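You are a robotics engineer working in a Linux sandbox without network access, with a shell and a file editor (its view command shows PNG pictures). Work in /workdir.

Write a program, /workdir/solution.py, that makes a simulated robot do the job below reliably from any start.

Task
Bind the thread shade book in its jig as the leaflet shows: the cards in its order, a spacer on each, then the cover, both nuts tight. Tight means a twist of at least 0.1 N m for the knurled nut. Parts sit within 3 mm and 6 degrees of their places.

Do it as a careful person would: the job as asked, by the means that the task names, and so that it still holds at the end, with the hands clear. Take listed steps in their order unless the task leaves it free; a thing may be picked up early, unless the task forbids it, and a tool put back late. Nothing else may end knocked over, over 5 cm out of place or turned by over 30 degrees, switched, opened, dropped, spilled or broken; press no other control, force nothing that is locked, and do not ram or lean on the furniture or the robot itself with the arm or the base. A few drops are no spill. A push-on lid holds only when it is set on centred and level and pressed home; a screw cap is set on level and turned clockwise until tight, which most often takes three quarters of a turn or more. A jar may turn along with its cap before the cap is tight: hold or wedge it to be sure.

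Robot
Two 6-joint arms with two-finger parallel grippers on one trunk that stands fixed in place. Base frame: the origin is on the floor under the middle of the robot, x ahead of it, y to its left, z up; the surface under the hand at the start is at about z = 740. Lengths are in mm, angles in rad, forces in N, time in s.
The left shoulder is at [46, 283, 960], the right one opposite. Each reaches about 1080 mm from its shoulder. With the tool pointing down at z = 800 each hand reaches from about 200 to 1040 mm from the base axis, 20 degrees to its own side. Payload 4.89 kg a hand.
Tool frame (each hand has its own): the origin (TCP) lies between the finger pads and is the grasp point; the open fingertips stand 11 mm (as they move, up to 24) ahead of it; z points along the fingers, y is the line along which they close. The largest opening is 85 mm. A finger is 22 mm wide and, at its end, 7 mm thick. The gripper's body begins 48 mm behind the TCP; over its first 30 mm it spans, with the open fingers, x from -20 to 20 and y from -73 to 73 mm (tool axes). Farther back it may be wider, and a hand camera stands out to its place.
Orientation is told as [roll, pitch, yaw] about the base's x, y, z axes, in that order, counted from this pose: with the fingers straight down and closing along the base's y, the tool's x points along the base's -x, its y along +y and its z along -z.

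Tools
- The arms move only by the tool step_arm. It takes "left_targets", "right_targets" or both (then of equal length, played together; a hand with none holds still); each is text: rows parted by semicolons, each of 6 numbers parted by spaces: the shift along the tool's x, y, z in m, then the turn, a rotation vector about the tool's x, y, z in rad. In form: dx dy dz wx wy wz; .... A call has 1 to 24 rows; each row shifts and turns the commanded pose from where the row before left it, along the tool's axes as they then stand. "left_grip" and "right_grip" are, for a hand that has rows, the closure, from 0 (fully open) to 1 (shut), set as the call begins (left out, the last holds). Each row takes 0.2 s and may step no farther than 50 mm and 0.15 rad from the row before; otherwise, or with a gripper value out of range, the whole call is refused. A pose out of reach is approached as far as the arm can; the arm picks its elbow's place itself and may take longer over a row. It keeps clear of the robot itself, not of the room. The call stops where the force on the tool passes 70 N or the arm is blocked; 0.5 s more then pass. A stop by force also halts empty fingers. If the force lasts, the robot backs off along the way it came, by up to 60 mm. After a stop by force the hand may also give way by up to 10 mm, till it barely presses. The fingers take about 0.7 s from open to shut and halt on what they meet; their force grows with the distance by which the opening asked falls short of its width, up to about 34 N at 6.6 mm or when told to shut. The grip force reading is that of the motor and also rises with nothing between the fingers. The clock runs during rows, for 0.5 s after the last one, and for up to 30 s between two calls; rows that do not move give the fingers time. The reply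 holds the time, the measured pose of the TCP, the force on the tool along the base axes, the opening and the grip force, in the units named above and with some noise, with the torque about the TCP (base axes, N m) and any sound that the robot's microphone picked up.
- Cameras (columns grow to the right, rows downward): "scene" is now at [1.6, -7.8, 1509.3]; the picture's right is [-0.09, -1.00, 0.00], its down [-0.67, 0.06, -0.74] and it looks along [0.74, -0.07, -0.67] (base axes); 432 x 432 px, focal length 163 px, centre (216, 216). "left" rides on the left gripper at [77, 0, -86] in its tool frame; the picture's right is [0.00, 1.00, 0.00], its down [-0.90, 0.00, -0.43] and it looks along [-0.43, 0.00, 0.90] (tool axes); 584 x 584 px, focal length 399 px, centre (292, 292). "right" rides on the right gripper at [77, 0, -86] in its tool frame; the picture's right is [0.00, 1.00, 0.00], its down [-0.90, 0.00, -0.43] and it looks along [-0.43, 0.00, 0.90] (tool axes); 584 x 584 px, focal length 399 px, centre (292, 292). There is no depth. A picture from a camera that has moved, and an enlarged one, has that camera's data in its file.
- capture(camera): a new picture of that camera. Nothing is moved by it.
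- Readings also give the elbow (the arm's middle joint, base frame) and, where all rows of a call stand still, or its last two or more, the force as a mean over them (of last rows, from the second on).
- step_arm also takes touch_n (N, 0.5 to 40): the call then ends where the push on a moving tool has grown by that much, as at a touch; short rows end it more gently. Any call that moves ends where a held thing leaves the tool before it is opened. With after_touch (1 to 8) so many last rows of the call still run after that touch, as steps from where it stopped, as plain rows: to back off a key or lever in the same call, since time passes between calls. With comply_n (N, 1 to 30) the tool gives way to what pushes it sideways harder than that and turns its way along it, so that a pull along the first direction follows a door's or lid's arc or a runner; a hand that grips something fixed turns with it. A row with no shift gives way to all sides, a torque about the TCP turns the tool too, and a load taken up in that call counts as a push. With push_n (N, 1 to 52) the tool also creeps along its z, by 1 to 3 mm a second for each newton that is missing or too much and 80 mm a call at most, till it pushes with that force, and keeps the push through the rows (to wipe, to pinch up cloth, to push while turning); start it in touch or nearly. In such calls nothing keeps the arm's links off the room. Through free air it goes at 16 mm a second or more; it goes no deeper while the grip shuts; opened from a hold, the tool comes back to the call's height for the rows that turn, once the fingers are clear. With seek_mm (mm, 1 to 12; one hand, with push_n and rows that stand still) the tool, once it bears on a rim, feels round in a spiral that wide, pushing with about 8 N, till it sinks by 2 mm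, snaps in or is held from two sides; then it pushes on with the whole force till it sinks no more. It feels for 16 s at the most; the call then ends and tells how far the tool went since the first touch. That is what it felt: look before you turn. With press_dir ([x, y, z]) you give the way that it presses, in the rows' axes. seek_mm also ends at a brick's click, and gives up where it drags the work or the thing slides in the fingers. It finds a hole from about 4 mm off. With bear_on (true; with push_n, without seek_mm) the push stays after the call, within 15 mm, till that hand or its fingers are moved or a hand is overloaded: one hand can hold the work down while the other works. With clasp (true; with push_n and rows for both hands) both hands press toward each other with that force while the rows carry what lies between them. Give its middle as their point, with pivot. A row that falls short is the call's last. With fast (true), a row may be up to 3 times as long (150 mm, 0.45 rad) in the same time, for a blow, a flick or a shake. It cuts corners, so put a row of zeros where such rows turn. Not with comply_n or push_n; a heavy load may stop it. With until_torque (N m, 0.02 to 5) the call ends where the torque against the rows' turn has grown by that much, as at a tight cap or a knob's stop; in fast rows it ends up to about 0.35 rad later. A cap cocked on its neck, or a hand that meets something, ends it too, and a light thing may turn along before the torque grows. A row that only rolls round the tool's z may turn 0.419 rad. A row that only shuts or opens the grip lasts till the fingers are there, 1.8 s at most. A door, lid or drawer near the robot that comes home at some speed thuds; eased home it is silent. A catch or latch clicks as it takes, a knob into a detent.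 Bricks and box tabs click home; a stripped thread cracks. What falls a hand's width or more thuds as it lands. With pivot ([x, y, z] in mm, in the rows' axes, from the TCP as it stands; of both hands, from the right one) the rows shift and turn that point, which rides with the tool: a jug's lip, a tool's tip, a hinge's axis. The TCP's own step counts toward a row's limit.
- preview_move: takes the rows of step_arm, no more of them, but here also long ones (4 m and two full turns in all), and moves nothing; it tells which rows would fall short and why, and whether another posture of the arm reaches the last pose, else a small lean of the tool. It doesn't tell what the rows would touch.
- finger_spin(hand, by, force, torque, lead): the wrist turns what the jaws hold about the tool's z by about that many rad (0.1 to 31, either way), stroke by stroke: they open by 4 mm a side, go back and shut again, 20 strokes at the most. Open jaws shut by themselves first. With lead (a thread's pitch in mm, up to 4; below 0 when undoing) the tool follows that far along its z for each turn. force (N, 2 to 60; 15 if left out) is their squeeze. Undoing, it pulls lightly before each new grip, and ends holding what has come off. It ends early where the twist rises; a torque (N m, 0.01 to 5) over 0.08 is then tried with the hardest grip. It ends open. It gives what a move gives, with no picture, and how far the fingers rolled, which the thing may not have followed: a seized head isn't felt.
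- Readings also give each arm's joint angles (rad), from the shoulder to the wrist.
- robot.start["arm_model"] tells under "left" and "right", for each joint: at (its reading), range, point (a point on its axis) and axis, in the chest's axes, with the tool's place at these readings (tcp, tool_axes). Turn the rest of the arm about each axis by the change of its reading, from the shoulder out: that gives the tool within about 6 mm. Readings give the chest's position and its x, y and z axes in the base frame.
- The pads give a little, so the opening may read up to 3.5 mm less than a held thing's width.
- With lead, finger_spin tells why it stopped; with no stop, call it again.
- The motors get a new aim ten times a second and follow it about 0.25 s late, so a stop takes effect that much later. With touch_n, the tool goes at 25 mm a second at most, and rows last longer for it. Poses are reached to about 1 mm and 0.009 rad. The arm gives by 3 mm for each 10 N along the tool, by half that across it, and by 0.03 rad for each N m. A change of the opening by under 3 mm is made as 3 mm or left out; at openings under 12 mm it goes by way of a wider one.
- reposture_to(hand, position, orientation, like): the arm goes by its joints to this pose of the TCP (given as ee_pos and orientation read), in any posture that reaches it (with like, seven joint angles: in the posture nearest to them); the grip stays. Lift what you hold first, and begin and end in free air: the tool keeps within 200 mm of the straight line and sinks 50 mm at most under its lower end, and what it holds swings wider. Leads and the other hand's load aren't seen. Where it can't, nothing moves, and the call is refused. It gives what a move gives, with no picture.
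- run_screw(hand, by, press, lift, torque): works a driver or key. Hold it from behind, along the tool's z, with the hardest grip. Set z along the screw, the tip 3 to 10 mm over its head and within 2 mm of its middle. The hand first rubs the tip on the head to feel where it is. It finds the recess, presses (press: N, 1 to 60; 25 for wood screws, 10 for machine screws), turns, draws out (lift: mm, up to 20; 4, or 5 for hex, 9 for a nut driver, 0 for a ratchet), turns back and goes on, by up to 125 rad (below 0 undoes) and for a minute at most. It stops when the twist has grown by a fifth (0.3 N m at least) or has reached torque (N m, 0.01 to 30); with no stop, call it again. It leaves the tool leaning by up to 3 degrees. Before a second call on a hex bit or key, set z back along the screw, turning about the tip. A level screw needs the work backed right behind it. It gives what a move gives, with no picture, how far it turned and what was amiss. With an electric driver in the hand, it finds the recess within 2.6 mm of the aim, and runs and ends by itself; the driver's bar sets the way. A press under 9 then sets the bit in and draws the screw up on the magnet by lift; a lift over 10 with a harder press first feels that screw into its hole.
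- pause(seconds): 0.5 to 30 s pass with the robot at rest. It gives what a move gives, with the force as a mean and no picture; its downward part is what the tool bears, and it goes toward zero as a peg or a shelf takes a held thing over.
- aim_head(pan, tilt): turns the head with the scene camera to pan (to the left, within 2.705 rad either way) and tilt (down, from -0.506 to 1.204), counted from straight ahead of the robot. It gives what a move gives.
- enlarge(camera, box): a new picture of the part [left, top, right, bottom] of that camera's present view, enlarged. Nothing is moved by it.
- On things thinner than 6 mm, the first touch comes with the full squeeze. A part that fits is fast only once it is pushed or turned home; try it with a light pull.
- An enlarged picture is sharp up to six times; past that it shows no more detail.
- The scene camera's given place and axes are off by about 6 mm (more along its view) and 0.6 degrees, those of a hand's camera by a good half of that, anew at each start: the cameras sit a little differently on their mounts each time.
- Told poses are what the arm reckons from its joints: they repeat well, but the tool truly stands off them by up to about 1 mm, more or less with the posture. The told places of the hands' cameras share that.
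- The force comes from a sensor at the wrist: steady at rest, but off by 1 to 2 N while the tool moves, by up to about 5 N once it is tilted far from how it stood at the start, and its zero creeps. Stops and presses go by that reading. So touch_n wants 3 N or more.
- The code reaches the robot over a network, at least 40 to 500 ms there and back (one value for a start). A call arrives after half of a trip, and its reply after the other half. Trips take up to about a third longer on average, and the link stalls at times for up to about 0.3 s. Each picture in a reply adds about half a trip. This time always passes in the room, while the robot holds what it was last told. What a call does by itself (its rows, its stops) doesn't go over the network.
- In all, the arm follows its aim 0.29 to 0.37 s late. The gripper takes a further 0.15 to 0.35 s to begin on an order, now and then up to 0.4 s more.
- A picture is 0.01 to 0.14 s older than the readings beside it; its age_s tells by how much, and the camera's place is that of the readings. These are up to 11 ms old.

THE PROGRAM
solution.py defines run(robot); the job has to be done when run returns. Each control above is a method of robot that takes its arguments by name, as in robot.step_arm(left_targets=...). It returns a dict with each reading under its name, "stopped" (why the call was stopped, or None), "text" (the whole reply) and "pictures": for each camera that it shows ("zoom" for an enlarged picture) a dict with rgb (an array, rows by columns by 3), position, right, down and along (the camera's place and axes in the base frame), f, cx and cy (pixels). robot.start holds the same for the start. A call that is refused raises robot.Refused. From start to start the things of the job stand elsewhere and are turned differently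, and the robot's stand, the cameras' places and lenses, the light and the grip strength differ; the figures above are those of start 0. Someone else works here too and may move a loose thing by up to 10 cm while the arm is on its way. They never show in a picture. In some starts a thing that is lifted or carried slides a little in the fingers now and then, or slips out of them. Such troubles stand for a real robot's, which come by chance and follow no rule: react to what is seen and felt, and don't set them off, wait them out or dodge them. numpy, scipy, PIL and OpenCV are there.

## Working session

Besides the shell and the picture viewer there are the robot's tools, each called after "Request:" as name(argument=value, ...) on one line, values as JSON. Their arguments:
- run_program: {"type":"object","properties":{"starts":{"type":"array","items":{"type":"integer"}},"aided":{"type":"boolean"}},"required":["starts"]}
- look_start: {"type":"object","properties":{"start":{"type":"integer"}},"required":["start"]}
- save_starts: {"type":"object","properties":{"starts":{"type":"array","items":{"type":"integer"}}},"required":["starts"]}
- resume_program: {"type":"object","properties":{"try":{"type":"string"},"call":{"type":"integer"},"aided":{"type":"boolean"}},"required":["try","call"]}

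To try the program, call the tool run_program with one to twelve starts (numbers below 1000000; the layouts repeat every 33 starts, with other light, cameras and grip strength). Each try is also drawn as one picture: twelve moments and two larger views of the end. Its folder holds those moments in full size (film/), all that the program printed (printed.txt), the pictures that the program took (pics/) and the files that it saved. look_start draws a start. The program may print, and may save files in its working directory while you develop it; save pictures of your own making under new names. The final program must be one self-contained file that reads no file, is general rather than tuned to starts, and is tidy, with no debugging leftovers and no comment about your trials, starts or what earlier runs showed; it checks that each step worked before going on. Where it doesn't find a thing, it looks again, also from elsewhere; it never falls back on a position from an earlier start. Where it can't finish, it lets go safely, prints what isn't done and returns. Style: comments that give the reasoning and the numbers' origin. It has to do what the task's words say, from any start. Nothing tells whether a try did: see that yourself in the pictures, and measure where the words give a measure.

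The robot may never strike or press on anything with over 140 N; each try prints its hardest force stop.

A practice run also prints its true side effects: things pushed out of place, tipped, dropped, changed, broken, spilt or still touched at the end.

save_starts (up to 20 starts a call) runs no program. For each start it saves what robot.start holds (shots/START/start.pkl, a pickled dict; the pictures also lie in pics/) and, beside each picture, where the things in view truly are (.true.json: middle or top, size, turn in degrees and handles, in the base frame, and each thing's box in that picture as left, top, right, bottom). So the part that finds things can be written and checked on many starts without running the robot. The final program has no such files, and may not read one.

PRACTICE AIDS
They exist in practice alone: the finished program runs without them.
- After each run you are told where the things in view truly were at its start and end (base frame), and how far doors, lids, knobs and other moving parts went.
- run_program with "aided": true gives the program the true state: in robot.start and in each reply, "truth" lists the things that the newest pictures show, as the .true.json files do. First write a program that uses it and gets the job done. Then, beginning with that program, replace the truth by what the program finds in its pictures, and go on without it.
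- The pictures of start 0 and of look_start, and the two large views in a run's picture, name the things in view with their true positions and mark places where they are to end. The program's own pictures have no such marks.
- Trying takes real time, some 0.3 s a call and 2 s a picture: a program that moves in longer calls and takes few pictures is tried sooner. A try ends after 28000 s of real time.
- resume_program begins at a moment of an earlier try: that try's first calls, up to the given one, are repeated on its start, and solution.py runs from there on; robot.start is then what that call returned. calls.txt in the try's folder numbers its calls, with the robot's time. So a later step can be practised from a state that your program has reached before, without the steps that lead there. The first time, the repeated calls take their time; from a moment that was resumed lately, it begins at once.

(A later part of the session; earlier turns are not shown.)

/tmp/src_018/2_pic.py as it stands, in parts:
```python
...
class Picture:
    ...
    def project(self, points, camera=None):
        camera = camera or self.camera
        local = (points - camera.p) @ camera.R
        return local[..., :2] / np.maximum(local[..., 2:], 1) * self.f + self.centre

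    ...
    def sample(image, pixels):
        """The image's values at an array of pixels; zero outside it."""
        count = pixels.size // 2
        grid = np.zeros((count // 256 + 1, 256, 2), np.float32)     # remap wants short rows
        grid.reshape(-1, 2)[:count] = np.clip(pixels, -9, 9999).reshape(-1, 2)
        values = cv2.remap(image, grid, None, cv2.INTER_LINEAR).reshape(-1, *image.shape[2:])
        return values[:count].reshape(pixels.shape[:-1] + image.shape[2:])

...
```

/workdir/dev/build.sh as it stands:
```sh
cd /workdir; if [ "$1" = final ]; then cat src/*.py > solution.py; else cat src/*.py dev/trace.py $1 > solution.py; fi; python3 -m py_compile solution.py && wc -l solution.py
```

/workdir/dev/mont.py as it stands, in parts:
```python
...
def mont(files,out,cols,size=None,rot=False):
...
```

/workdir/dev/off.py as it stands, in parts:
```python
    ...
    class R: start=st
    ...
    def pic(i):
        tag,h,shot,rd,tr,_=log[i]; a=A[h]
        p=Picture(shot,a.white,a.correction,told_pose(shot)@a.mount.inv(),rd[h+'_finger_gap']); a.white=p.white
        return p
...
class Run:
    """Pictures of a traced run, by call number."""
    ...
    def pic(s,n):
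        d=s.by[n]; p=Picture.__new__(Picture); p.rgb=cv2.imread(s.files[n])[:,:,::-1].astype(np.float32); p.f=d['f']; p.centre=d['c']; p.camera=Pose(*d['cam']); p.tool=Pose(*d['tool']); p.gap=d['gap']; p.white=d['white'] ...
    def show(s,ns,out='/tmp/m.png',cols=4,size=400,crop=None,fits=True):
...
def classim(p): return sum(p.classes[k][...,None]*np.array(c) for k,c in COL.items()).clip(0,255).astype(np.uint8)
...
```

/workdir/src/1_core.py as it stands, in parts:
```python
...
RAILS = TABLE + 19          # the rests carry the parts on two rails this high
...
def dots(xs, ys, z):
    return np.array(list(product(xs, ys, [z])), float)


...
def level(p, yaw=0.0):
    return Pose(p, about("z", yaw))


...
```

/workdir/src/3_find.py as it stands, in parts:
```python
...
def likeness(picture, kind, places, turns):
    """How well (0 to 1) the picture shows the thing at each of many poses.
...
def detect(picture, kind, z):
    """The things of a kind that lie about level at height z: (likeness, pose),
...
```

```bash
cd /workdir && python3 - <<'E'
exec(open('dev/off.py').read())
ims=[]
r=Run('023_start140'); print([d['n'] for d in r.info][-14:])
r2=Run('023_start141'); print([d['n'] for d in r2.info][-14:])
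r3=Run('023_start143'); print([d['n'] for d in r3.info][-24:])
r4=Run('023_start149'); print([d['n'] for d in r4.info][-24:])
r.show([300,376],out='/tmp/a.png',cols=2,size=500,fits=False)
E
sed -n '476,520p' runs/023_start141/trace.txt | cut -c1-200 | grep -v "sh 0\.[0-5]"; sed -n '465,900p' runs/023_start143/trace.txt | grep -v measure | cut -c1-200 | head -70
```

```text
[476, 478, 480, 483, 487, 489, 492, 496, 498, 500, 503, 507, 509, 512]
[248, 250, 252, 255, 259, 261, 264, 268, 270, 272, 275, 279, 281, 284]
[287, 293, 304, 307, 313, 328, 330, 332, 335, 339, 341, 344, 348, 354, 360, 366, 372, 378, 384, 390, 396, 402, 408, 414]
[236, 239, 243, 248, 254, 263, 265, 280, 282, 284, 287, 291, 293, 296, 300, 305, 311, 322, 324, 326, 329, 333, 335, 338]
[239 534] > put_back R green <10.0,0.0,12.3 y-1.570 t3.138> <771.9,-105.0,760.0 y0.109 t0.004>
[239 534] < put_back False
[241 537] > seated R green <810.5,70.6,840.0 y-1.564 t3.138>
[241 537] > feel_top R 763.22
[242 538]    step_arm r (831.20,87.30,822.10) F (-0.20,0.00,0.00) gap 0.00 
[243 540]    step_arm r (830.80,87.20,799.10) F (0.20,0.60,-0.10) gap 0.00 
[244 542]    step_arm r (831.00,87.30,787.60) F (-0.30,-0.30,1.90) gap 0.00 STOP stopped in row 9 (right hand): the force on the tool changed by as much as 
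[246 545] < feel_top 761.26
[248 546]   sight R pic248 <811.0,80.4,750.9 y-0.003 t0.000> 
[248 546] < seated False
[248 546] > pick green
[248 546] > survey (green)
[250 550]   measure pic250 green <797.5,38.7,741.9 y0.055 t0.008> sh 0.61 d [3.1 1.5 1.9] [  8.   1. -15.]
[250 550]   measure pic250 green <799.4,28.3,761.4 y0.060 t0.008> sh 0.77 d [ 2.  -1.7  2.4] [  8.   1. -11.]
[250 550]   measure pic250 green <795.0,34.9,745.2 y0.070 t0.238> sh 0.62 d [ 0.3 -0.1  2.9] [ 13. 200.   7.]
[259 572]   measure pic259 green <797.5,29.0,759.8 y0.054 t0.015> sh 0.84 d [ 2.1 -0.3  0.8] [-13.   8.  14.]
[264 583] < survey None {spacer:(<833.3,-340.7,759.0 y0.520 t0.000>,<876.8,-315.7,759.0 y0.521 t0.000>) cover:(<771.8,321.0,759.0 y-0.037 t0.000>) red:() yellow:() green:(<797.5,29.0,759.0 y0.054 t0.0
[264 583] > confirm R green <797.5,29.0,759.0 y0.054 t0.000> <798.0,19.0,831.0 y-1.517 t3.142> 66.00
[268 595]   measure pic268 green <799.2,28.6,763.4 y0.057 t0.006> sh 0.69 d [ 1.7 -0.5  4.4] [-5. -3.  3.]
[268 595]   measure pic268 green <799.2,28.6,763.4 y0.057 t0.006> sh 0.69 d [2.  2.2 4.4] [-5. -3. -8.]
[268 595]   measure pic268 green <799.3,28.6,763.1 y0.056 t0.017> sh 0.66 d [2.1 2.5 4.7] [-7. 15. -9.]
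[268 595] < confirm None
[268 595] < pick None
[268 595] > pick green
[268 595] > survey (green)
[270 602]   measure pic270 green <794.4,35.5,740.0 y0.062 t0.002> sh 0.60 d [-0.4 -0.6 -0. ] [ 1.  1. -7.]
[270 602]   measure pic270 green <798.9,31.0,758.7 y0.062 t0.025> sh 0.78 d [ 1.6  1.9 -0.3] [-23.   9.  -7.]
[270 602]   measure pic270 green <798.4,38.5,741.2 y0.065 t0.199> sh 0.64 d [ 3.1  4.7 -5.4] [-100. -172.    4.]
[279 625]   measure pic279 green <797.3,29.7,758.8 y0.049 t0.004> sh 0.81 d [ 1.7 -0.3 -0.2] [ 4. -0. -3.]
[279 625]   measure pic279 green <795.6,21.2,739.8 y0.052 t0.001> sh 0.66 d [ 3.1  1.6 -0.2] [ 0.  1. -0.]
[279 625]   measure pic279 green <792.2,17.8,737.6 y0.079 t0.089> sh 0.66 d [ -2.5  -7.7 -13.6] [-88.  14.  26.]
[284 637] < survey None {spacer:(<833.3,-340.7,759.0 y0.520 t0.000>,<876.8,-315.7,759.0 y0.521 t0.000>) cover:(<771.8,321.0,759.0 y-0.037 t0.000>) red:() yellow:() green:() blue:(<674.6,324.9,759.0 y-
[287 647] end
[319 636] > put_back R spacer <10.4,0.0,28.7 y-1.572 t2.653> <956.8,-247.4,759.0 y0.033 t0.000>
[319 636] < put_back False
[321 638] > seated R spacer <829.8,156.6,840.0 y-1.588 t2.653>
[321 638] > feel_top R 771.39
[322 639]    step_arm r (829.90,177.50,822.20) F (1.50,0.40,0.10) gap 0.00 
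[323 641]    step_arm r (830.40,177.50,807.10) F (1.10,0.50,-0.40) gap 0.00 
[324 643]    step_arm r (830.30,177.40,795.20) F (1.20,0.70,1.10) gap 0.00 STOP stopped in row 9 (right hand): the force on the tool changed by as much as 
[326 646] < feel_top 768.11
[328 647]   sight R pic328 <809.9,180.8,751.0 y-0.014 t0.000> 
[328 647] < seated False
[328 647] > pick spacer
[328 647] > survey (spacer)
[344 692] < survey None {spacer:(<875.3,129.3,740.0 y-0.052 t0.000>,<754.1,99.2,759.0 y0.101 t0.000>) cover:(<871.6,366.5,759.0 y0.081 t0.000>) red:() yellow:() green:() blue:() purple:(<995.0,-45.4,7
[344 692] > confirm R spacer <875.3,129.3,740.0 y-0.052 t0.000> <874.1,107.6,820.4 y-1.623 t2.653> 25.00
[348 706] < confirm <875.3,128.4,740.0 y-0.058 t0.000>
[350 710]    step_arm r (874.50,106.60,775.30) F (0.90,1.10,1.10) gap 25.10 STOP stopped in row 12 (right hand): the force on the tool changed by as much as
[352 713] < pick None
[352 713] > pick spacer
[352 713] > confirm R spacer <875.3,128.4,740.0 y-0.058 t0.000> <874.1,106.7,820.4 y-1.629 t2.653> 25.00
[354 714] < confirm <875.4,128.4,740.0 y-0.059 t0.000>
[356 718]    step_arm r (874.30,106.50,775.40) F (0.90,1.00,1.70) gap 25.10 STOP stopped in row 12 (right hand): the force on the tool changed by as much as
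[358 721] < pick None
[358 721] > pick spacer
[358 721] > confirm R spacer <875.4,128.4,740.0 y-0.059 t0.000> <874.2,106.7,820.4 y-1.630 t2.653> 25.00
[360 723] < confirm <875.4,128.6,740.0 y-0.058 t0.000>
[362 727]    step_arm r (874.30,107.40,775.40) F (1.00,0.70,1.10) gap 25.10 STOP stopped in row 12 (right hand): the force on the tool changed by as much as
[364 729] < pick None
[364 729] > pick spacer
[364 729] > confirm R spacer <875.4,128.6,740.0 y-0.058 t0.000> <874.1,107.0,820.4 y-1.629 t2.653> 25.00
[366 731] < confirm <875.3,128.6,740.0 y-0.058 t0.000>
[368 735]    step_arm r (873.50,106.40,775.20) F (1.00,1.10,1.20) gap 25.10 STOP stopped in row 13 (right hand): the force on the tool changed by as much as
[370 738] < pick None
[370 738] > pick spacer
[370 738] > confirm R spacer <875.3,128.6,740.0 y-0.058 t0.000> <874.0,106.9,820.4 y-1.629 t2.653> 25.00
[372 739] < confirm <875.4,128.4,740.0 y-0.059 t0.000>
[374 744]    step_arm r (873.90,107.60,775.00) F (1.10,0.70,0.90) gap 25.10 STOP stopped in row 12 (right hand): the force on the tool changed by as much as
[376 746] < pick None
[376 746] > pick spacer
[376 746] > confirm R spacer <875.4,128.4,740.0 y-0.059 t0.000> <874.1,106.7,820.4 y-1.629 t2.653> 25.00
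[378 748] < confirm <875.1,128.6,740.0 y-0.059 t0.000>
[380 752]    step_arm r (874.30,106.60,775.00) F (1.10,0.90,1.00) gap 25.10 STOP stopped in row 12 (right hand): the force on the tool changed by as much as
[382 755] < pick None
[382 755] > pick spacer
[382 755] > confirm R spacer <875.1,128.6,740.0 y-0.059 t0.000> <873.9,106.9,820.4 y-1.629 t2.653> 25.00
[384 756] < confirm <875.4,128.4,740.0 y-0.059 t0.000>
[386 761]    step_arm r (873.90,106.60,775.30) F (0.80,0.70,1.10) gap 25.10 STOP stopped in row 12 (right hand): the force on the tool changed by as much as
[388 763] < pick None
[388 763] > pick spacer
[388 763] > confirm R spacer <875.4,128.4,740.0 y-0.059 t0.000> <874.1,106.8,820.4 y-1.629 t2.653> 25.00
[390 765] < confirm <875.4,128.6,740.0 y-0.058 t0.000>
[392 769]    step_arm r (874.10,106.50,775.30) F (0.90,1.30,1.40) gap 25.10 STOP stopped in row 13 (right hand): the force on the tool changed by as much as
[394 772] < pick None
[394 772] > pick spacer
[394 772] > confirm R spacer <875.4,128.6,740.0 y-0.058 t0.000> <874.1,107.0,820.4 y-1.629 t2.653> 25.00
[396 773] < confirm <875.4,128.6,740.0 y-0.058 t0.000>
[398 777]    step_arm r (873.70,107.30,775.30) F (1.20,1.10,1.50) gap 25.10 STOP stopped in row 11 (right hand): the force on the tool changed by as much as
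[400 780] < pick None
[400 780] > pick spacer
[400 780] > confirm R spacer <875.4,128.6,740.0 y-0.058 t0.000> <874.2,106.9,820.4 y-1.629 t2.653> 25.00
[402 782] < confirm <875.4,128.6,740.0 y-0.058 t0.000>
[404 786]    step_arm r (873.80,106.80,775.30) F (1.20,1.00,1.50) gap 25.10 STOP stopped in row 12 (right hand): the force on the tool changed by as much as
[406 788] < pick None
[406 788] > pick spacer
[406 788] > confirm R spacer <875.4,128.6,740.0 y-0.058 t0.000> <874.1,106.9,820.4 y-1.629 t2.653> 25.00
[408 790] < confirm <875.4,128.6,740.0 y-0.059 t0.000>
[410 794]    step_arm r (874.50,106.10,775.20) F (1.10,1.30,0.80) gap 25.10 STOP stopped in row 12 (right hand): the force on the tool changed by as much as
[412 796] < pick None
[412 796] > pick spacer
[412 796] > confirm R spacer <875.4,128.6,740.0 y-0.059 t0.000> <874.1,106.9,820.4 y-1.630 t2.653> 25.00
[414 798] < confirm <875.2,128.5,740.0 y-0.058 t0.000>
```

View /tmp/a.png

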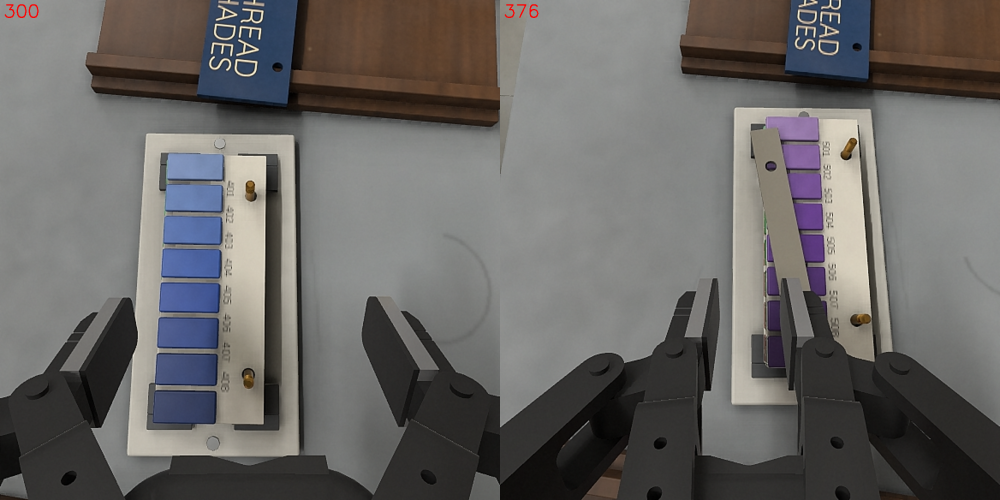

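```bash
cd /workdir && cat dev/slides.py | head -40; grep -h "held thing" runs/0{1,2}[0-9]_*/trace.txt | grep -v INJECT | cut -c1-110 | head -30; sh dev/build.sh
```

```text
import re,sys,glob,numpy as np
for d in sorted(sum([glob.glob(f'runs/{p}*') for p in sys.argv[1:]],[])):
    T=open(d+'/trace.txt').read(); out=[]; n=0
    for m in re.finditer(r'\[\d+ (\d+)\] > thread (.) (\w+) <[^>]* t([\d.]+)>\n(.*?)\[\d+ (\d+)\] < thread (\w+)',T,re.S):
        n+=1; t0=int(m[1]); side=1 if m[2]=='L' else -1; k=0
        for l in m[5].split('\n'):
            f=re.search(r'\[\d+ (\d+)\] +measure.* sh ([\d.]+) d \[(.*?)\] \[(.*?)\]',l)
            if f:
                k+=1; dd=np.array(f[3].split(),float); r=np.array(f[4].split(),float)/1e3
                if abs(r[0])>.03 or abs(dd[2])>1.6: out.append(f"#{n}{m[3][:2]}.{k} dz{dd[2]+r[0]*10*side:.1f} dy{dd[1]:.1f} r{r[0]*side:.2f}")
            if 'held thing' in l: out.append(f"#{n}{m[3][:2]} SLIP+{int(l.split()[1][:-1])-t0}s")
    print(d[5:].replace('_start',':'),n,' | '.join(out)[:260])
[159 286]    step_arm r (740.80,24.20,822.70) F (-1.00,-1.60,0.20) gap 4.00 STOP stopped in row 5 (right hand)
[372 688]    step_arm r (827.00,110.40,800.50) F (2.50,0.80,3.60) gap 0.00 STOP stopped in row 1 (right hand):
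[331 612]    step_arm l (812.00,-18.20,824.20) F (0.90,-0.20,0.90) gap 0.00 STOP stopped in row 6 (left hand):
[421 746]    step_arm r (811.90,25.10,826.70) F (-0.40,-0.70,-0.50) gap 0.00 STOP stopped in row 6 (right hand
[86 194]    step_arm r (830.00,112.90,804.30) F (-1.10,0.30,-0.60) gap 0.00 STOP stopped in row 3 (right hand)
[147 297]    step_arm r (800.00,-52.30,821.50) F (0.50,0.90,0.20) gap 0.00 STOP stopped in row 5 (right hand):
[227 438]    step_arm l (870.80,89.00,823.50) F (19.70,-0.70,14.40) gap 8.60 STOP stopped in row 2 (left hand)
[143 279]    step_arm r (810.60,70.90,820.20) F (-0.40,-0.70,0.10) gap 40.30 STOP stopped in row 10 (right han
[161 350]    step_arm r (810.80,-29.70,822.10) F (-0.20,-0.30,-0.80) gap 39.60 STOP stopped in row 10 (right h
[186 398]    step_arm r (804.50,-30.70,836.30) F (-0.40,-2.00,-1.10) gap 0.00 STOP stopped in row 3 (right han
[83 184]    step_arm r (746.20,-189.40,824.40) F (-1.00,-0.10,-0.20) gap 0.00 STOP stopped in row 11 (right ha
1494 solution.py
```

Request:
run_program(starts=[101,106,135,136,137,138,139,142,144,145,147,148])

```text
start 101: the program ran to its end; ended at 999 s after 385 calls; force stops 0; side effects: none; picture: runs/024_start101/film.png
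truly, at the start (base frame, mm): red shade card middle [869.0, -112.0, 761.0], turned -102.0 degrees; spine spacer middle [718.0, -339.0, 760.0], turned -81.0 degrees; yellow shade card middle [982.0, 322.0, 761.0], turned -76.0 degrees; spine spacer middle [767.0, -331.0, 760.0], turned -81.0 degrees; green shade card middle [776.0, -92.0, 761.0], turned -102.0 degrees; spine spacer middle [816.0, -323.0, 760.0], turned -81.0 degrees; blue shade card middle [797.0, 275.0, 761.0], turned -76.0 degrees; spine spacer middle [866.0, -315.0, 760.0], turned -81.0 degrees; purple shade card middle [962.0, -131.0, 761.0], turned -102.0 degrees; spine spacer middle [915.0, -306.0, 760.0], turned -81.0 degrees; stitched cover middle [889.0, 298.0, 761.0], turned -76.0 degrees; knurled nut middle [718.0, 520.0, 746.0], turned -175.0 degrees; spacer rest middle [816.0, -323.0, 749.0], turned -81.0 degrees
truly, at the end (base frame, mm): purple shade card middle [861.0, 80.0, 775.0], turned -90.0 degrees; stitched cover middle [861.0, 80.0, 779.0], turned -90.0 degrees; knurled nut middle [882.0, 130.0, 788.0], turned -111.0 degrees; knurled nut middle [882.0, 30.0, 788.0], turned 117.0 degrees; spacer rest middle [816.0, -323.0, 749.0], turned -81.0 degrees; left card rest middle [889.0, 298.0, 749.0], turned -76.0 degrees

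start 106: the program ran to its end; ended at 1101 s after 411 calls; force stops 0; side effects: none; picture: runs/024_start106/film.png
truly, at the start (base frame, mm): red shade card middle [908.0, -220.0, 761.0], turned -91.0 degrees; spine spacer middle [858.0, -479.0, 760.0], turned -61.0 degrees; yellow shade card middle [918.0, 171.0, 761.0], turned -87.0 degrees; spine spacer middle [902.0, -454.0, 760.0], turned -61.0 degrees; green shade card middle [813.0, -219.0, 761.0], turned -91.0 degrees; spine spacer middle [946.0, -430.0, 760.0], turned -61.0 degrees; blue shade card middle [728.0, 161.0, 761.0], turned -87.0 degrees; spine spacer middle [990.0, -406.0, 760.0], turned -61.0 degrees; purple shade card middle [1003.0, -221.0, 761.0], turned -91.0 degrees; spine spacer middle [1034.0, -382.0, 760.0], turned -61.0 degrees; stitched cover middle [823.0, 166.0, 761.0], turned -87.0 degrees; left card rest middle [823.0, 166.0, 749.0], turned -87.0 degrees; back board middle [811.0, -20.0, 770.0], turned -90.0 degrees
truly, at the end (base frame, mm): red shade card middle [811.0, -21.0, 755.0], turned -89.0 degrees; spine spacer middle [831.0, -21.0, 756.0], turned -90.0 degrees; yellow shade card middle [811.0, -20.0, 760.0], turned -90.0 degrees; spine spacer middle [832.0, -21.0, 761.0], turned -90.0 degrees; green shade card middle [811.0, -21.0, 765.0], turned -89.0 degrees; spine spacer middle [832.0, -21.0, 771.0], turned -89.0 degrees; purple shade card middle [811.0, -21.0, 775.0], turned -89.0 degrees; stitched cover middle [811.0, -21.0, 779.0], turned -90.0 degrees; knurled nut middle [831.0, 30.0, 788.0], turned -41.0 degrees; knurled nut middle [832.0, -70.0, 788.0], turned -77.0 degrees; spacer rest middle [946.0, -430.0, 749.0], turned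 -61.0 degrees

start 135: the program ran to its end; ended at 1020 s after 383 calls; force stops 0; side effects: none; picture: runs/024_start135/film.png
truly, at the start (base frame, mm): red shade card middle [866.0, -52.0, 761.0], turned -85.0 degrees; spine spacer middle [844.0, -265.0, 760.0], turned -90.0 degrees; yellow shade card middle [859.0, 331.0, 761.0], turned -94.0 degrees; spine spacer middle [894.0, -265.0, 760.0], turned -90.0 degrees; green shade card middle [771.0, -60.0, 761.0], turned -85.0 degrees; spine spacer middle [944.0, -264.0, 760.0], turned -90.0 degrees; blue shade card middle [669.0, 345.0, 761.0], turned -94.0 degrees; spine spacer middle [994.0, -264.0, 760.0], turned -90.0 degrees; purple shade card middle [960.0, -44.0, 761.0], turned -85.0 degrees; spine spacer middle [1044.0, -264.0, 760.0], turned -90.0 degrees; stitched cover middle [764.0, 338.0, 761.0], turned -94.0 degrees; knurled nut middle [942.0, 333.0, 746.0], turned -65.0 degrees; right card rest middle [866.0, -52.0, 749.0], turned -85.0 degrees; left card rest middle [764.0, 338.0, 749.0], turned -94.0 degrees; spacer rest middle [944.0, -264.0, 749.0], turned -90.0 degrees
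truly, at the end (base frame, mm): red shade card middle [812.0, 130.0, 755.0], turned -90.0 degrees; purple shade card middle [811.0, 130.0, 775.0], turned -90.0 degrees; stitched cover middle [811.0, 131.0, 779.0], turned -90.0 degrees; knurled nut middle [832.0, 180.0, 788.0], turned -158.0 degrees; knurled nut middle [832.0, 80.0, 788.0], turned -54.0 degrees; left card rest middle [764.0, 338.0, 749.0], turned -94.0 degrees

start 136: the program ran to its end; ended at 940 s after 354 calls; force stops 0; side effects: none; picture: runs/024_start136/film.png
truly, at the start (base frame, mm): red shade card middle [809.0, -18.0, 761.0], turned -92.0 degrees; spine spacer middle [662.0, -252.0, 760.0], turned -78.0 degrees; yellow shade card middle [948.0, 378.0, 761.0], turned -85.0 degrees; spine spacer middle [711.0, -241.0, 760.0], turned -78.0 degrees; green shade card middle [715.0, -14.0, 761.0], turned -92.0 degrees; spine spacer middle [760.0, -230.0, 760.0], turned -78.0 degrees; blue shade card middle [759.0, 361.0, 761.0], turned -85.0 degrees; spine spacer middle [809.0, -220.0, 760.0], turned -78.0 degrees; purple shade card middle [904.0, -22.0, 761.0], turned -92.0 degrees; spine spacer middle [857.0, -209.0, 760.0], turned -78.0 degrees; stitched cover middle [853.0, 370.0, 761.0], turned -85.0 degrees; knurled nut middle [781.0, 503.0, 746.0], turned -166.0 degrees; knurled nut middle [674.0, 549.0, 746.0], turned 12.0 degrees; spacer rest middle [760.0, -230.0, 749.0], turned -78.0 degrees; back board middle [811.0, 180.0, 770.0], turned -90.0 degrees; right card rest middle [809.0, -18.0, 749.0], turned -92.0 degrees
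truly, at the end (base frame, mm): yellow shade card middle [812.0, 180.0, 760.0], turned -90.0 degrees; purple shade card middle [811.0, 180.0, 775.0], turned -90.0 degrees; stitched cover middle [812.0, 180.0, 779.0], turned -90.0 degrees; knurled nut middle [832.0, 230.0, 788.0], turned 112.0 degrees; knurled nut middle [832.0, 130.0, 788.0], turned -55.0 degrees; left card rest middle [853.0, 370.0, 749.0], turned -85.0 degrees; spacer rest middle [760.0, -230.0, 749.0], turned -78.0 degrees

start 137: the program ran to its end; ended at 962 s after 352 calls; force stops 0; side effects: none; picture: runs/024_start137/film.png
truly, at the start (base frame, mm): red shade card middle [865.0, -99.0, 761.0], turned -80.0 degrees; spine spacer middle [714.0, -322.0, 760.0], turned -78.0 degrees; yellow shade card middle [952.0, 352.0, 761.0], turned -80.0 degrees; spine spacer middle [763.0, -312.0, 760.0], turned -78.0 degrees; green shade card middle [772.0, -115.0, 761.0], turned -80.0 degrees; spine spacer middle [811.0, -301.0, 760.0], turned -78.0 degrees; blue shade card middle [765.0, 318.0, 761.0], turned -80.0 degrees; spine spacer middle [860.0, -290.0, 760.0], turned -78.0 degrees; purple shade card middle [959.0, -83.0, 761.0], turned -80.0 degrees; spine spacer middle [909.0, -279.0, 760.0], turned -78.0 degrees; stitched cover middle [858.0, 335.0, 761.0], turned -80.0 degrees; knurled nut middle [792.0, 190.0, 746.0], turned 156.0 degrees; knurled nut middle [769.0, 458.0, 746.0], turned -102.0 degrees; spacer rest middle [811.0, -301.0, 749.0], turned -78.0 degrees; right card rest middle [865.0, -99.0, 749.0], turned -80.0 degrees; back board middle [811.0, 80.0, 770.0], turned -90.0 degrees
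truly, at the end (base frame, mm): red shade card middle [811.0, 79.0, 755.0], turned -90.0 degrees; yellow shade card middle [812.0, 80.0, 760.0], turned -90.0 degrees; purple shade card middle [811.0, 79.0, 775.0], turned -90.0 degrees; stitched cover middle [812.0, 80.0, 780.0], turned -90.0 degrees; knurled nut middle [832.0, 30.0, 788.0], turned 123.0 degrees; knurled nut middle [832.0, 130.0, 788.0], turned 177.0 degrees; spacer rest middle [811.0, -301.0, 749.0], turned -78.0 degrees; left card rest middle [858.0, 335.0, 749.0], turned -80.0 degrees

start 138: the program ran to its end; ended at 890 s after 378 calls; force stops 0; side effects: none; picture: runs/024_start138/film.png
truly, at the start (base frame, mm): red shade card middle [849.0, -102.0, 761.0], turned -88.0 degrees; spine spacer middle [683.0, -350.0, 760.0], turned -76.0 degrees; yellow shade card middle [938.0, 325.0, 761.0], turned -93.0 degrees; spine spacer middle [731.0, -338.0, 760.0], turned -76.0 degrees; green shade card middle [754.0, -104.0, 761.0], turned -88.0 degrees; spine spacer middle [780.0, -327.0, 760.0], turned -76.0 degrees; blue shade card middle [748.0, 336.0, 761.0], turned -93.0 degrees; spine spacer middle [828.0, -315.0, 760.0], turned -76.0 degrees; purple shade card middle [944.0, -99.0, 761.0], turned -88.0 degrees; spine spacer middle [877.0, -303.0, 760.0], turned -76.0 degrees; stitched cover middle [843.0, 330.0, 761.0], turned -93.0 degrees; knurled nut middle [892.0, 88.0, 746.0], turned -180.0 degrees; knurled nut middle [740.0, 213.0, 746.0], turned -93.0 degrees; back board middle [811.0, 80.0, 770.0], turned -90.0 degrees; spacer rest middle [780.0, -327.0, 749.0], turned -76.0 degrees; left card rest middle [843.0, 330.0, 749.0], turned -93.0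 degrees
truly, at the end (base frame, mm): purple shade card middle [812.0, 80.0, 775.0], turned -90.0 degrees; stitched cover middle [812.0, 80.0, 779.0], turned -90.0 degrees; knurled nut middle [832.0, 130.0, 788.0], turned 93.0 degrees; knurled nut middle [832.0, 30.0, 788.0], turned -90.0 degrees; spacer rest middle [780.0, -327.0, 749.0], turned -76.0 degrees; left card rest middle [843.0, 330.0, 749.0], turned -93.0 degrees

start 139: the program ran to its end; ended at 1268 s after 445 calls; force stops 0; side effects: none; picture: runs/024_start139/film.png
truly, at the start (base frame, mm): red shade card middle [908.0, -220.0, 761.0], turned -91.0 degrees; spine spacer middle [858.0, -478.0, 760.0], turned -61.0 degrees; yellow shade card middle [918.0, 171.0, 761.0], turned -87.0 degrees; spine spacer middle [902.0, -454.0, 760.0], turned -61.0 degrees; green shade card middle [813.0, -218.0, 761.0], turned -91.0 degrees; spine spacer middle [946.0, -430.0, 760.0], turned -61.0 degrees; blue shade card middle [728.0, 161.0, 761.0], turned -87.0 degrees; spine spacer middle [990.0, -406.0, 760.0], turned -61.0 degrees; purple shade card middle [1003.0, -221.0, 761.0], turned -91.0 degrees; spine spacer middle [1034.0, -382.0, 760.0], turned -61.0 degrees; stitched cover middle [823.0, 166.0, 761.0], turned -87.0 degrees; knurled nut middle [756.0, 310.0, 746.0], turned -58.0 degrees; knurled nut middle [856.0, 366.0, 746.0], turned 11.0 degrees; left card rest middle [823.0, 166.0, 749.0], turned -87.0 degrees; spacer rest middle [946.0, -430.0, 749.0], turned -61.0 degrees; back board middle [811.0, -20.0, 770.0], turned -90.0 degrees
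truly, at the end (base frame, mm): red shade card middle [812.0, -20.0, 755.0], turned -90.0 degrees; spine spacer middle [832.0, -20.0, 756.0], turned -90.0 degrees; yellow shade card middle [812.0, -20.0, 760.0], turned -90.0 degrees; green shade card middle [812.0, -21.0, 765.0], turned -90.0 degrees; spine spacer middle [832.0, -21.0, 766.0], turned -90.0 degrees; blue shade card middle [811.0, -21.0, 770.0], turned -90.0 degrees; spine spacer middle [831.0, -21.0, 771.0], turned -90.0 degrees; purple shade card middle [811.0, -21.0, 775.0], turned -90.0 degrees; spine spacer middle [832.0, -21.0, 776.0], turned -90.0 degrees; stitched cover middle [811.0, -20.0, 779.0], turned -90.0 degrees; knurled nut middle [832.0, 30.0, 788.0], turned 32.0 degrees; knurled nut middle [832.0, -70.0, 788.0], turned -52.0 degrees; spacer rest middle [946.0, -430.0, 749.0], turned -61.0 degrees

start 142: the program ran to its end; ended at 943 s after 351 calls; force stops 0; side effects: none; picture: runs/024_start142/film.png
truly, at the start (base frame, mm): red shade card middle [766.0, -175.0, 761.0], turned -83.0 degrees; spine spacer middle [681.0, -371.0, 760.0], turned -109.0 degrees; yellow shade card middle [871.0, 216.0, 761.0], turned -95.0 degrees; spine spacer middle [728.0, -387.0, 760.0], turned -109.0 degrees; green shade card middle [671.0, -187.0, 761.0], turned -83.0 degrees; spine spacer middle [776.0, -403.0, 760.0], turned -109.0 degrees; blue shade card middle [682.0, 231.0, 761.0], turned -95.0 degrees; spine spacer middle [823.0, -419.0, 760.0], turned -109.0 degrees; purple shade card middle [860.0, -164.0, 761.0], turned -83.0 degrees; spine spacer middle [870.0, -435.0, 760.0], turned -109.0 degrees; stitched cover middle [776.0, 224.0, 761.0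], turned -95.0 degrees; knurled nut middle [756.0, 358.0, 746.0], turned -27.0 degrees; knurled nut middle [872.0, 413.0, 746.0], turned -128.0 degrees; left card rest middle [776.0, 224.0, 749.0], turned -95.0 degrees; spacer rest middle [776.0, -403.0, 749.0], turned -109.0 degrees; right card rest middle [766.0, -175.0, 749.0], turned -83.0 degrees
truly, at the end (base frame, mm): yellow shade card middle [812.0, 31.0, 760.0], turned -90.0 degrees; purple shade card middle [812.0, 30.0, 775.0], turned -90.0 degrees; stitched cover middle [812.0, 31.0, 779.0], turned -90.0 degrees; knurled nut middle [832.0, 80.0, 788.0], turned -125.0 degrees; knurled nut middle [832.0, -20.0, 788.0], turned -177.0 degrees; spacer rest middle [776.0, -403.0, 749.0], turned -109.0 degrees; left card rest middle [776.0, 224.0, 749.0], turned -95.0 degrees; right card rest middle [766.0, -175.0, 749.0], turned -83.0 degrees

start 144: the program ran to its end; ended at 921 s after 360 calls; force stops 0; side effects: none; picture: runs/024_start144/film.png
truly, at the start (base frame, mm): red shade card middle [771.0, -93.0, 761.0], turned -94.0 degrees; spine spacer middle [647.0, -366.0, 760.0], turned -84.0 degrees; yellow shade card middle [949.0, 332.0, 761.0], turned -91.0 degrees; spine spacer middle [697.0, -361.0, 760.0], turned -84.0 degrees; green shade card middle [676.0, -86.0, 761.0], turned -94.0 degrees; spine spacer middle [747.0, -356.0, 760.0], turned -84.0 degrees; blue shade card middle [759.0, 336.0, 761.0], turned -91.0 degrees; spine spacer middle [796.0, -351.0, 760.0], turned -84.0 degrees; purple shade card middle [865.0, -99.0, 761.0], turned -94.0 degrees; spine spacer middle [846.0, -346.0, 760.0], turned -84.0 degrees; stitched cover middle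 [854.0, 334.0, 761.0], turned -91.0 degrees; knurled nut middle [778.0, 474.0, 746.0], turned 92.0 degrees; knurled nut middle [686.0, 173.0, 746.0], turned 155.0 degrees; spacer rest middle [747.0, -356.0, 749.0], turned -84.0 degrees; right card rest middle [771.0, -93.0, 749.0], turned -94.0 degrees; back board middle [811.0, 80.0, 770.0], turned -90.0 degrees
truly, at the end (base frame, mm): purple shade card middle [811.0, 79.0, 775.0], turned -90.0 degrees; stitched cover middle [812.0, 79.0, 779.0], turned -90.0 degrees; knurled nut middle [832.0, 30.0, 788.0], turned -18.0 degrees; knurled nut middle [832.0, 130.0, 788.0], turned 130.0 degrees; spacer rest middle [747.0, -356.0, 749.0], turned -84.0 degrees; left card rest middle [854.0, 334.0, 749.0], turned -91.0 degrees

start 145: the program ran to its end; ended at 362 s after 162 calls; force stops 0; side effects: none; picture: runs/024_start145/film.png
truly, at the start (base frame, mm): red shade card middle [827.0, -40.0, 761.0], turned -94.0 degrees; spine spacer middle [728.0, -238.0, 760.0], turned -115.0 degrees; yellow shade card middle [859.0, 409.0, 761.0], turned -79.0 degrees; spine spacer middle [774.0, -259.0, 760.0], turned -115.0 degrees; green shade card middle [733.0, -34.0, 761.0], turned -94.0 degrees; spine spacer middle [819.0, -280.0, 760.0], turned -115.0 degrees; blue shade card middle [673.0, 372.0, 761.0], turned -79.0 degrees; spine spacer middle [865.0, -300.0, 760.0], turned -115.0 degrees; purple shade card middle [922.0, -46.0, 761.0], turned -94.0 degrees; spine spacer middle [910.0, -321.0, 760.0], turned -115.0 degrees; stitched cover middle [766.0, 390.0, 761.0], turned -79.0 degrees; knurled nut middle [678.0, 195.0, 746.0], turned 160.0 degrees; knurled nut middle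 [941.0, 538.0, 746.0], turned 94.0 degrees; left card rest middle [766.0, 390.0, 749.0], turned -79.0 degrees; spacer rest middle [819.0, -280.0, 749.0], turned -115.0 degrees; right card rest middle [827.0, -40.0, 749.0], turned -94.0 degrees
truly, at the end (base frame, mm): red shade card middle [811.0, 130.0, 755.0], turned -90.0 degrees; spine spacer middle [832.0, 129.0, 756.0], turned -90.0 degrees; yellow shade card middle [811.0, 130.0, 760.0], turned -90.0 degrees; spine spacer middle [831.0, 129.0, 761.0], turned -90.0 degrees; green shade card middle [733.0, -34.0, 761.0], turned -94.0 degrees; spine spacer middle [819.0, -280.0, 760.0], turned -115.0 degrees; blue shade card middle [673.0, 372.0, 761.0], turned -79.0 degrees; spine spacer middle [865.0, -300.0, 760.0], turned -115.0 degrees; purple shade card middle [922.0, -46.0, 761.0], turned -94.0 degrees; spine spacer middle [910.0, -321.0, 760.0], turned -115.0 degrees; stitched cover middle [766.0, 390.0, 761.0], turned -79.0 degrees; knurled nut middle [941.0, 538.0, 746.0], turned 94.0 degrees; left card rest middle [766.0, 390.0, 749.0], turned -79.0 degrees; spacer rest middle [819.0, -280.0, 749.0], turned -115.0 degrees
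Not done: no green was found.

start 147: the program ran to its end; ended at 1015 s after 378 calls; force stops 0; side effects: none; picture: runs/024_start147/film.png
truly, at the start (base frame, mm): red shade card middle [777.0, -217.0, 761.0], turned -86.0 degrees; spine spacer middle [662.0, -479.0, 760.0], turned -66.0 degrees; yellow shade card middle [900.0, 155.0, 761.0], turned -89.0 degrees; spine spacer middle [708.0, -459.0, 760.0], turned -66.0 degrees; green shade card middle [682.0, -223.0, 761.0], turned -86.0 degrees; spine spacer middle [754.0, -439.0, 760.0], turned -66.0 degrees; blue shade card middle [710.0, 152.0, 761.0], turned -89.0 degrees; spine spacer middle [800.0, -419.0, 760.0], turned -66.0 degrees; purple shade card middle [871.0, -211.0, 761.0], turned -86.0 degrees; spine spacer middle [845.0, -399.0, 760.0], turned -66.0 degrees; stitched cover middle [805.0, 154.0, 761.0], turned -89.0 degrees; knurled nut middle [1032.0, 156.0, 746.0], turned 60.0 degrees; knurled nut middle [706.0, 333.0, 746.0], turned 68.0 degrees; spacer rest middle [754.0, -439.0, 749.0], turned -66.0 degrees; left card rest middle [805.0, 154.0, 749.0], turned -89.0 degrees; right card rest middle [777.0, -217.0, 749.0], turned -86.0 degrees
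truly, at the end (base frame, mm): red shade card middle [811.0, -20.0, 755.0], turned -90.0 degrees; yellow shade card middle [810.0, -20.0, 760.0], turned -90.0 degrees; green shade card middle [811.0, -21.0, 765.0], turned -90.0 degrees; blue shade card middle [811.0, -21.0, 770.0], turned -90.0 degrees; purple shade card middle [810.0, -21.0, 775.0], turned -90.0 degrees; spine spacer middle [831.0, -21.0, 776.0], turned -91.0 degrees; stitched cover middle [811.0, -20.0, 779.0], turned -90.0 degrees; knurled nut middle [831.0, 30.0, 788.0], turned -37.0 degrees; knurled nut middle [831.0, -70.0, 788.0], turned 21.0 degrees; spacer rest middle [754.0, -439.0, 749.0], turned -66.0 degrees; right card rest middle [777.0, -217.0, 749.0], turned -86.0 degrees

start 148: the program ran to its end; ended at 909 s after 389 calls; force stops 0; side effects: none; picture: runs/024_start148/film.png
truly, at the start (base frame, mm): red shade card middle [857.0, -107.0, 761.0], turned -91.0 degrees; spine spacer middle [685.0, -405.0, 760.0], turned -63.0 degrees; yellow shade card middle [875.0, 336.0, 761.0], turned -90.0 degrees; spine spacer middle [730.0, -382.0, 760.0], turned -63.0 degrees; green shade card middle [762.0, -105.0, 761.0], turned -91.0 degrees; spine spacer middle [774.0, -360.0, 760.0], turned -63.0 degrees; blue shade card middle [685.0, 338.0, 761.0], turned -90.0 degrees; spine spacer middle [819.0, -337.0, 760.0], turned -63.0 degrees; purple shade card middle [952.0, -108.0, 761.0], turned -91.0 degrees; spine spacer middle [864.0, -314.0, 760.0], turned -63.0 degrees; stitched cover middle [780.0, 337.0, 761.0], turned -90.0 degrees; knurled nut middle [705.0, 166.0, 746.0], turned -170.0 degrees; knurled nut middle [984.0, 205.0, 746.0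], turned 23.0 degrees; left card rest middle [780.0, 337.0, 749.0], turned -90.0 degrees; spacer rest middle [774.0, -360.0, 749.0], turned -63.0 degrees; back board middle [811.0, 80.0, 770.0], turned -90.0 degrees
truly, at the end (base frame, mm): purple shade card middle [812.0, 80.0, 775.0], turned -90.0 degrees; stitched cover middle [812.0, 80.0, 780.0], turned -90.0 degrees; knurled nut middle [832.0, 130.0, 788.0], turned -130.0 degrees; knurled nut middle [832.0, 30.0, 788.0], turned -61.0 degrees; spacer rest middle [774.0, -360.0, 749.0], turned -63.0 degrees; left card rest middle [780.0, 337.0, 749.0], turned -90.0 degrees
```

```bash
cd /workdir; grep -nE "green" runs/024_start145/trace.txt | cut -c1-170 | head -40; python3 dev/slides.py 024; grep -E "SHORT|False|< confirm None|< pick_nut None|< pick None|> survey|> put_back|> rest_nut|held thing" runs/024_*/trace.txt | cut -c1-130 | sed 's/runs.024_start//;s/.trace.txt//' | grep -v "spacer,cover"
```

```text
2:[6 10] < read_leaflet (red,yellow,green,blue,purple)
23:[37 80] > survey (spacer,cover,red,yellow,green,blue,purple,nut)
46:[39 83]   measure pic39 green <733.5,-10.9,758.2 y-0.078 t0.011> sh 0.42 d [-1.8  2.6 -0.8] [  5. -10.  18.]
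47:[39 83]   measure pic39 green <734.8,-5.6,738.6 y-0.069 t0.007> sh 0.40 d [ 5.2  3.3 -1.4] [-7. -0. 27.]
48:[39 83]   measure pic39 green <736.4,-15.0,768.3 y-0.034 t0.160> sh 0.40 d [ 2.9 -2.2 13.5] [-105. -121.   67.]
49:[39 83]   measure pic39 green <737.8,-13.0,752.4 y-0.059 t0.231> sh 0.49 d [5.7 1.2 3.1] [-88. -74.  -7.]
133:[53 140] < survey None {spacer:(<909.2,-323.4,759.0 y-0.438 t0.000>,<863.9,-302.0,759.0 y-0.440 t0.000>,<818.4,-280.5,759.0 y-0.441 t0.000>,<773.1,-259.1,759.0 y-0.44
228:[143 313] > add green
229:[143 313] > pick green
230:[143 313] > survey (green)
231:[145 317]   measure pic145 green <739.0,-13.3,757.2 y-0.076 t0.010> sh 0.40 d [ 4.4  1.6 -1.8] [-9.  5. 28.]
232:[145 317]   measure pic145 green <733.4,-6.5,739.2 y-0.103 t0.003> sh 0.32 d [ 4.5  3.1 -0.8] [-1. -3.  1.]
233:[145 317]   measure pic145 green <738.6,-9.9,743.0 y-0.129 t0.026> sh 0.42 d [ 5.9  3.3 -9.3] [-20.  17. -26.]
234:[145 317]   measure pic145 green <736.9,-13.8,752.2 y-0.028 t0.308> sh 0.47 d [ 5.4 -0.6  5.9] [-152.  -37.   14.]
235:[159 352] < survey None {spacer:(<909.2,-323.4,759.0 y-0.438 t0.000>,<863.9,-302.0,759.0 y-0.440 t0.000>,<818.4,-280.5,759.0 y-0.441 t0.000>) cover:(<766.4,391.9,759.
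024:101 11 
024:106 11 
024:135 11 #4sp.2 dz3.0 dy2.6 r0.07 | #6sp.2 dz1.9 dy-0.2 r0.00 | #8sp.1 dz-1.2 dy0.3 r0.05
024:136 11 #4sp.2 dz0.1 dy0.0 r-0.03
024:137 11 
024:138 11 #3ye.2 dz0.6 dy0.2 r0.07 | #6sp.1 dz-1.9 dy-0.0 r0.02 | #11co.1 dz-3.0 dy-0.0 r0.07
024:139 11 #9pu.2 dz-2.0 dy-0.0 r-0.07
024:142 11 
024:144 11 
024:145 4 #1re.2 dz-0.2 dy-0.7 r-0.05 | #4sp.2 dz1.3 dy0.7 r0.04
024:147 11 #7bl.1 dz-4.2 dy-0.3 r0.06
024:148 12 #5gr.1 dz-1.6 dy0.2 r0.07 | #9pu SLIP+2s | #10pu.1 dz-1.8 dy-0.0 r-0.14
101:[326 724]    step_arm l (773.10,357.20,850.10) F (0.20,0.20,0.00) gap 9.70 STOP stopped in row 9 (left
101:[326 724] < set_nut False
101:[326 724] > rest_nut L <-3.3,0.0,28.8 y0.003 t2.940> right post
101:[326 724] < rest_nut False
101:[330 730] < tighten False
101:[330 730] > survey (nut)
106:[222 456] < pick None
106:[247 502] < pick None
106:[272 551] < pick None
106:[355 839] < set_nut False
106:[355 839] > rest_nut L <-3.9,0.0,28.8 y0.002 t2.943> right post
106:[370 869] < set_nut False
106:[370 869] > rest_nut R <0.2,0.0,27.7 y0.005 t3.136> right post
135:[222 433] < pick None
135:[249 483] < pick None
135:[277 535] < pick None
137:[230 448] < pick None
138:[337 680] < set_nut False
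138:[337 680] > rest_nut L <-0.2,0.0,27.2 y0.005 t3.137> right post
139:[241 522] < pick None
139:[267 574] < pick None
139:[297 640] < pick None
139:[351 736] < pick_nut None
139:[351 736] > survey (nut)
145:[143 313] > survey (green)
147:[306 507] > rest_nut L <-9.1,0.0,28.8 y-0.001 t2.597> left post
148:[233 379]    step_arm r (880.40,-32.40,820.80) F (-1.90,0.80,0.70) gap 50.00 STOP stopped in row 7 (ri
148:[233 379] < thread False
148:[233 379] > put_back R purple <8.6,0.0,23.7 y-1.573 t2.653> <952.0,-108.2,759.0 y-0.013 t0.000>
148:[233 379] < put_back False
148:[242 389] < seated False
148:[242 389] > survey (purple)
```

```bash
cd /workdir && python3 - <<'E'
exec(open('dev/off.py').read())
r=Run('024_start145')
ns=[d['n'] for d in r.info if 37<d['n']<54]; print(ns)
ims=[]
for n in ns:
    p=r.pic(n); print(n,p.camera.p,[(round(s,2),q.p) for s,q in detect(p,'green',RAILS-3)])
    ims.append(p.rgb[:,:,::-1].astype(np.uint8).copy())
mont(ims,'/tmp/m.png',3,400)
E
```

```text
[39, 41, 44, 48, 50, 53]
39 [ 859.84 -128.31 1168.68] [(np.float32(0.69), array([733.77, -12.54, 754.8 ]))]
41 [ 861.14 -328.11 1168.08] []
44 [ 859.07 -280.6  1168.77] []
48 [ 859.25  258.65 1165.15] []
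50 [ 859.25  439.05 1164.75] []
53 [ 859.15  381.62 1165.65] []
```

View /tmp/m.png

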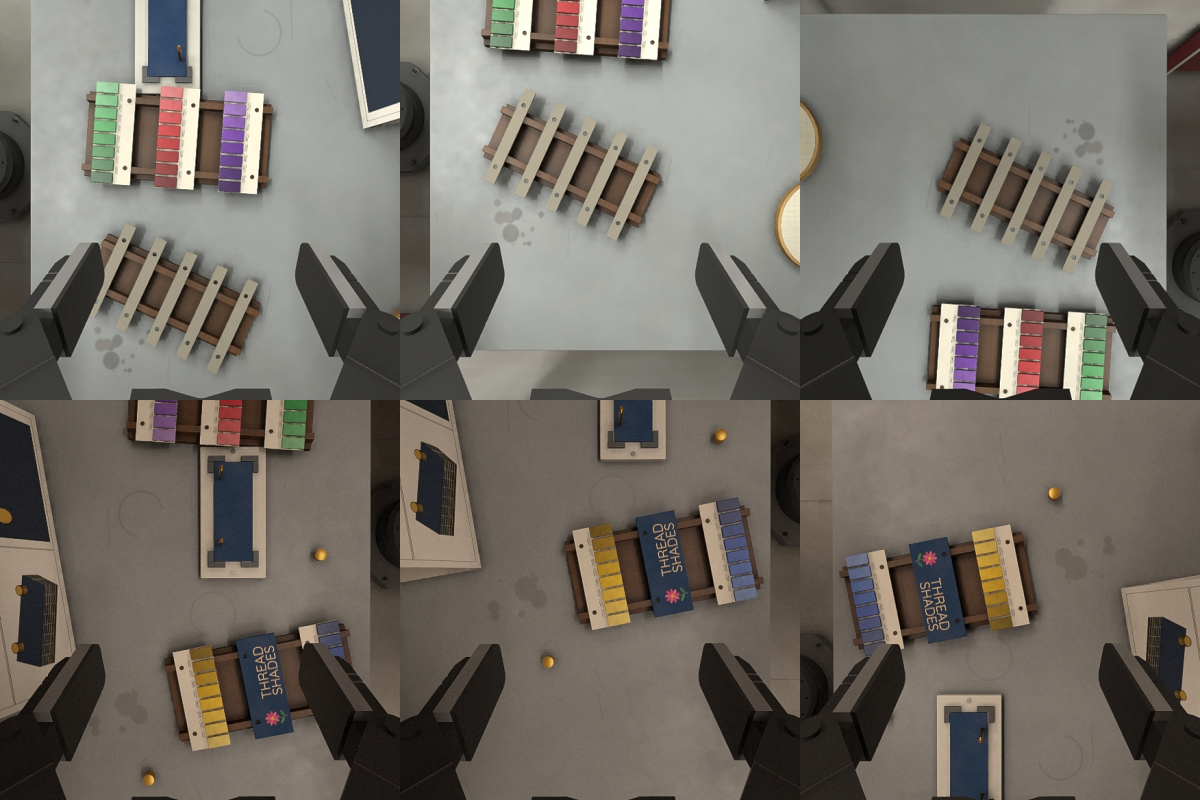

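```bash
cd /workdir && python3 - <<'E'
exec(open('dev/off.py').read())
r=Run('024_start145'); p=r.pic(39)
c=(100,90,420,300)
a=p.rgb[c[1]:c[3],c[0]:c[2],::-1].astype(np.uint8); b=classim(p)[c[1]:c[3],c[0]:c[2]]
cv2.imwrite('/tmp/m.png',cv2.resize(np.hstack([a,b]),None,fx=2,fy=2))
T=level((733,-34,759),np.radians(-4))
bal=(cv2.GaussianBlur(p.rgb,(0,0),1)+3)/(p.white+3); hsv=cv2.cvtColor(bal,cv2.COLOR_RGB2HSV)
print(p.white)
print(p.sample(hsv,p.project(T@dots([-12],np.arange(-66.5,67,19),4))))
for dy in range(-10,31,3): print(dy,likeness(p,'green',np.array([T@(0,dy,0)]),T.R[None]))
E
```

```text
[137.72 139.69 134.92]
[[121.65   0.14   1.03]
 [124.72   0.2    1.11]
 [125.59   0.26   1.19]
 [125.54   0.31   1.27]
 [127.76   0.33   1.34]
 [128.73   0.31   1.39]
 [129.46   0.28   1.46]
 [128.23   0.22   1.49]]
-10 [0.13]
-7 [0.48]
-4 [0.78]
-1 [0.81]
2 [0.78]
5 [0.65]
8 [0.33]
11 [0.41]
14 [0.6]
17 [0.57]
20 [0.62]
23 [0.64]
26 [0.46]
29 [0.15]
```

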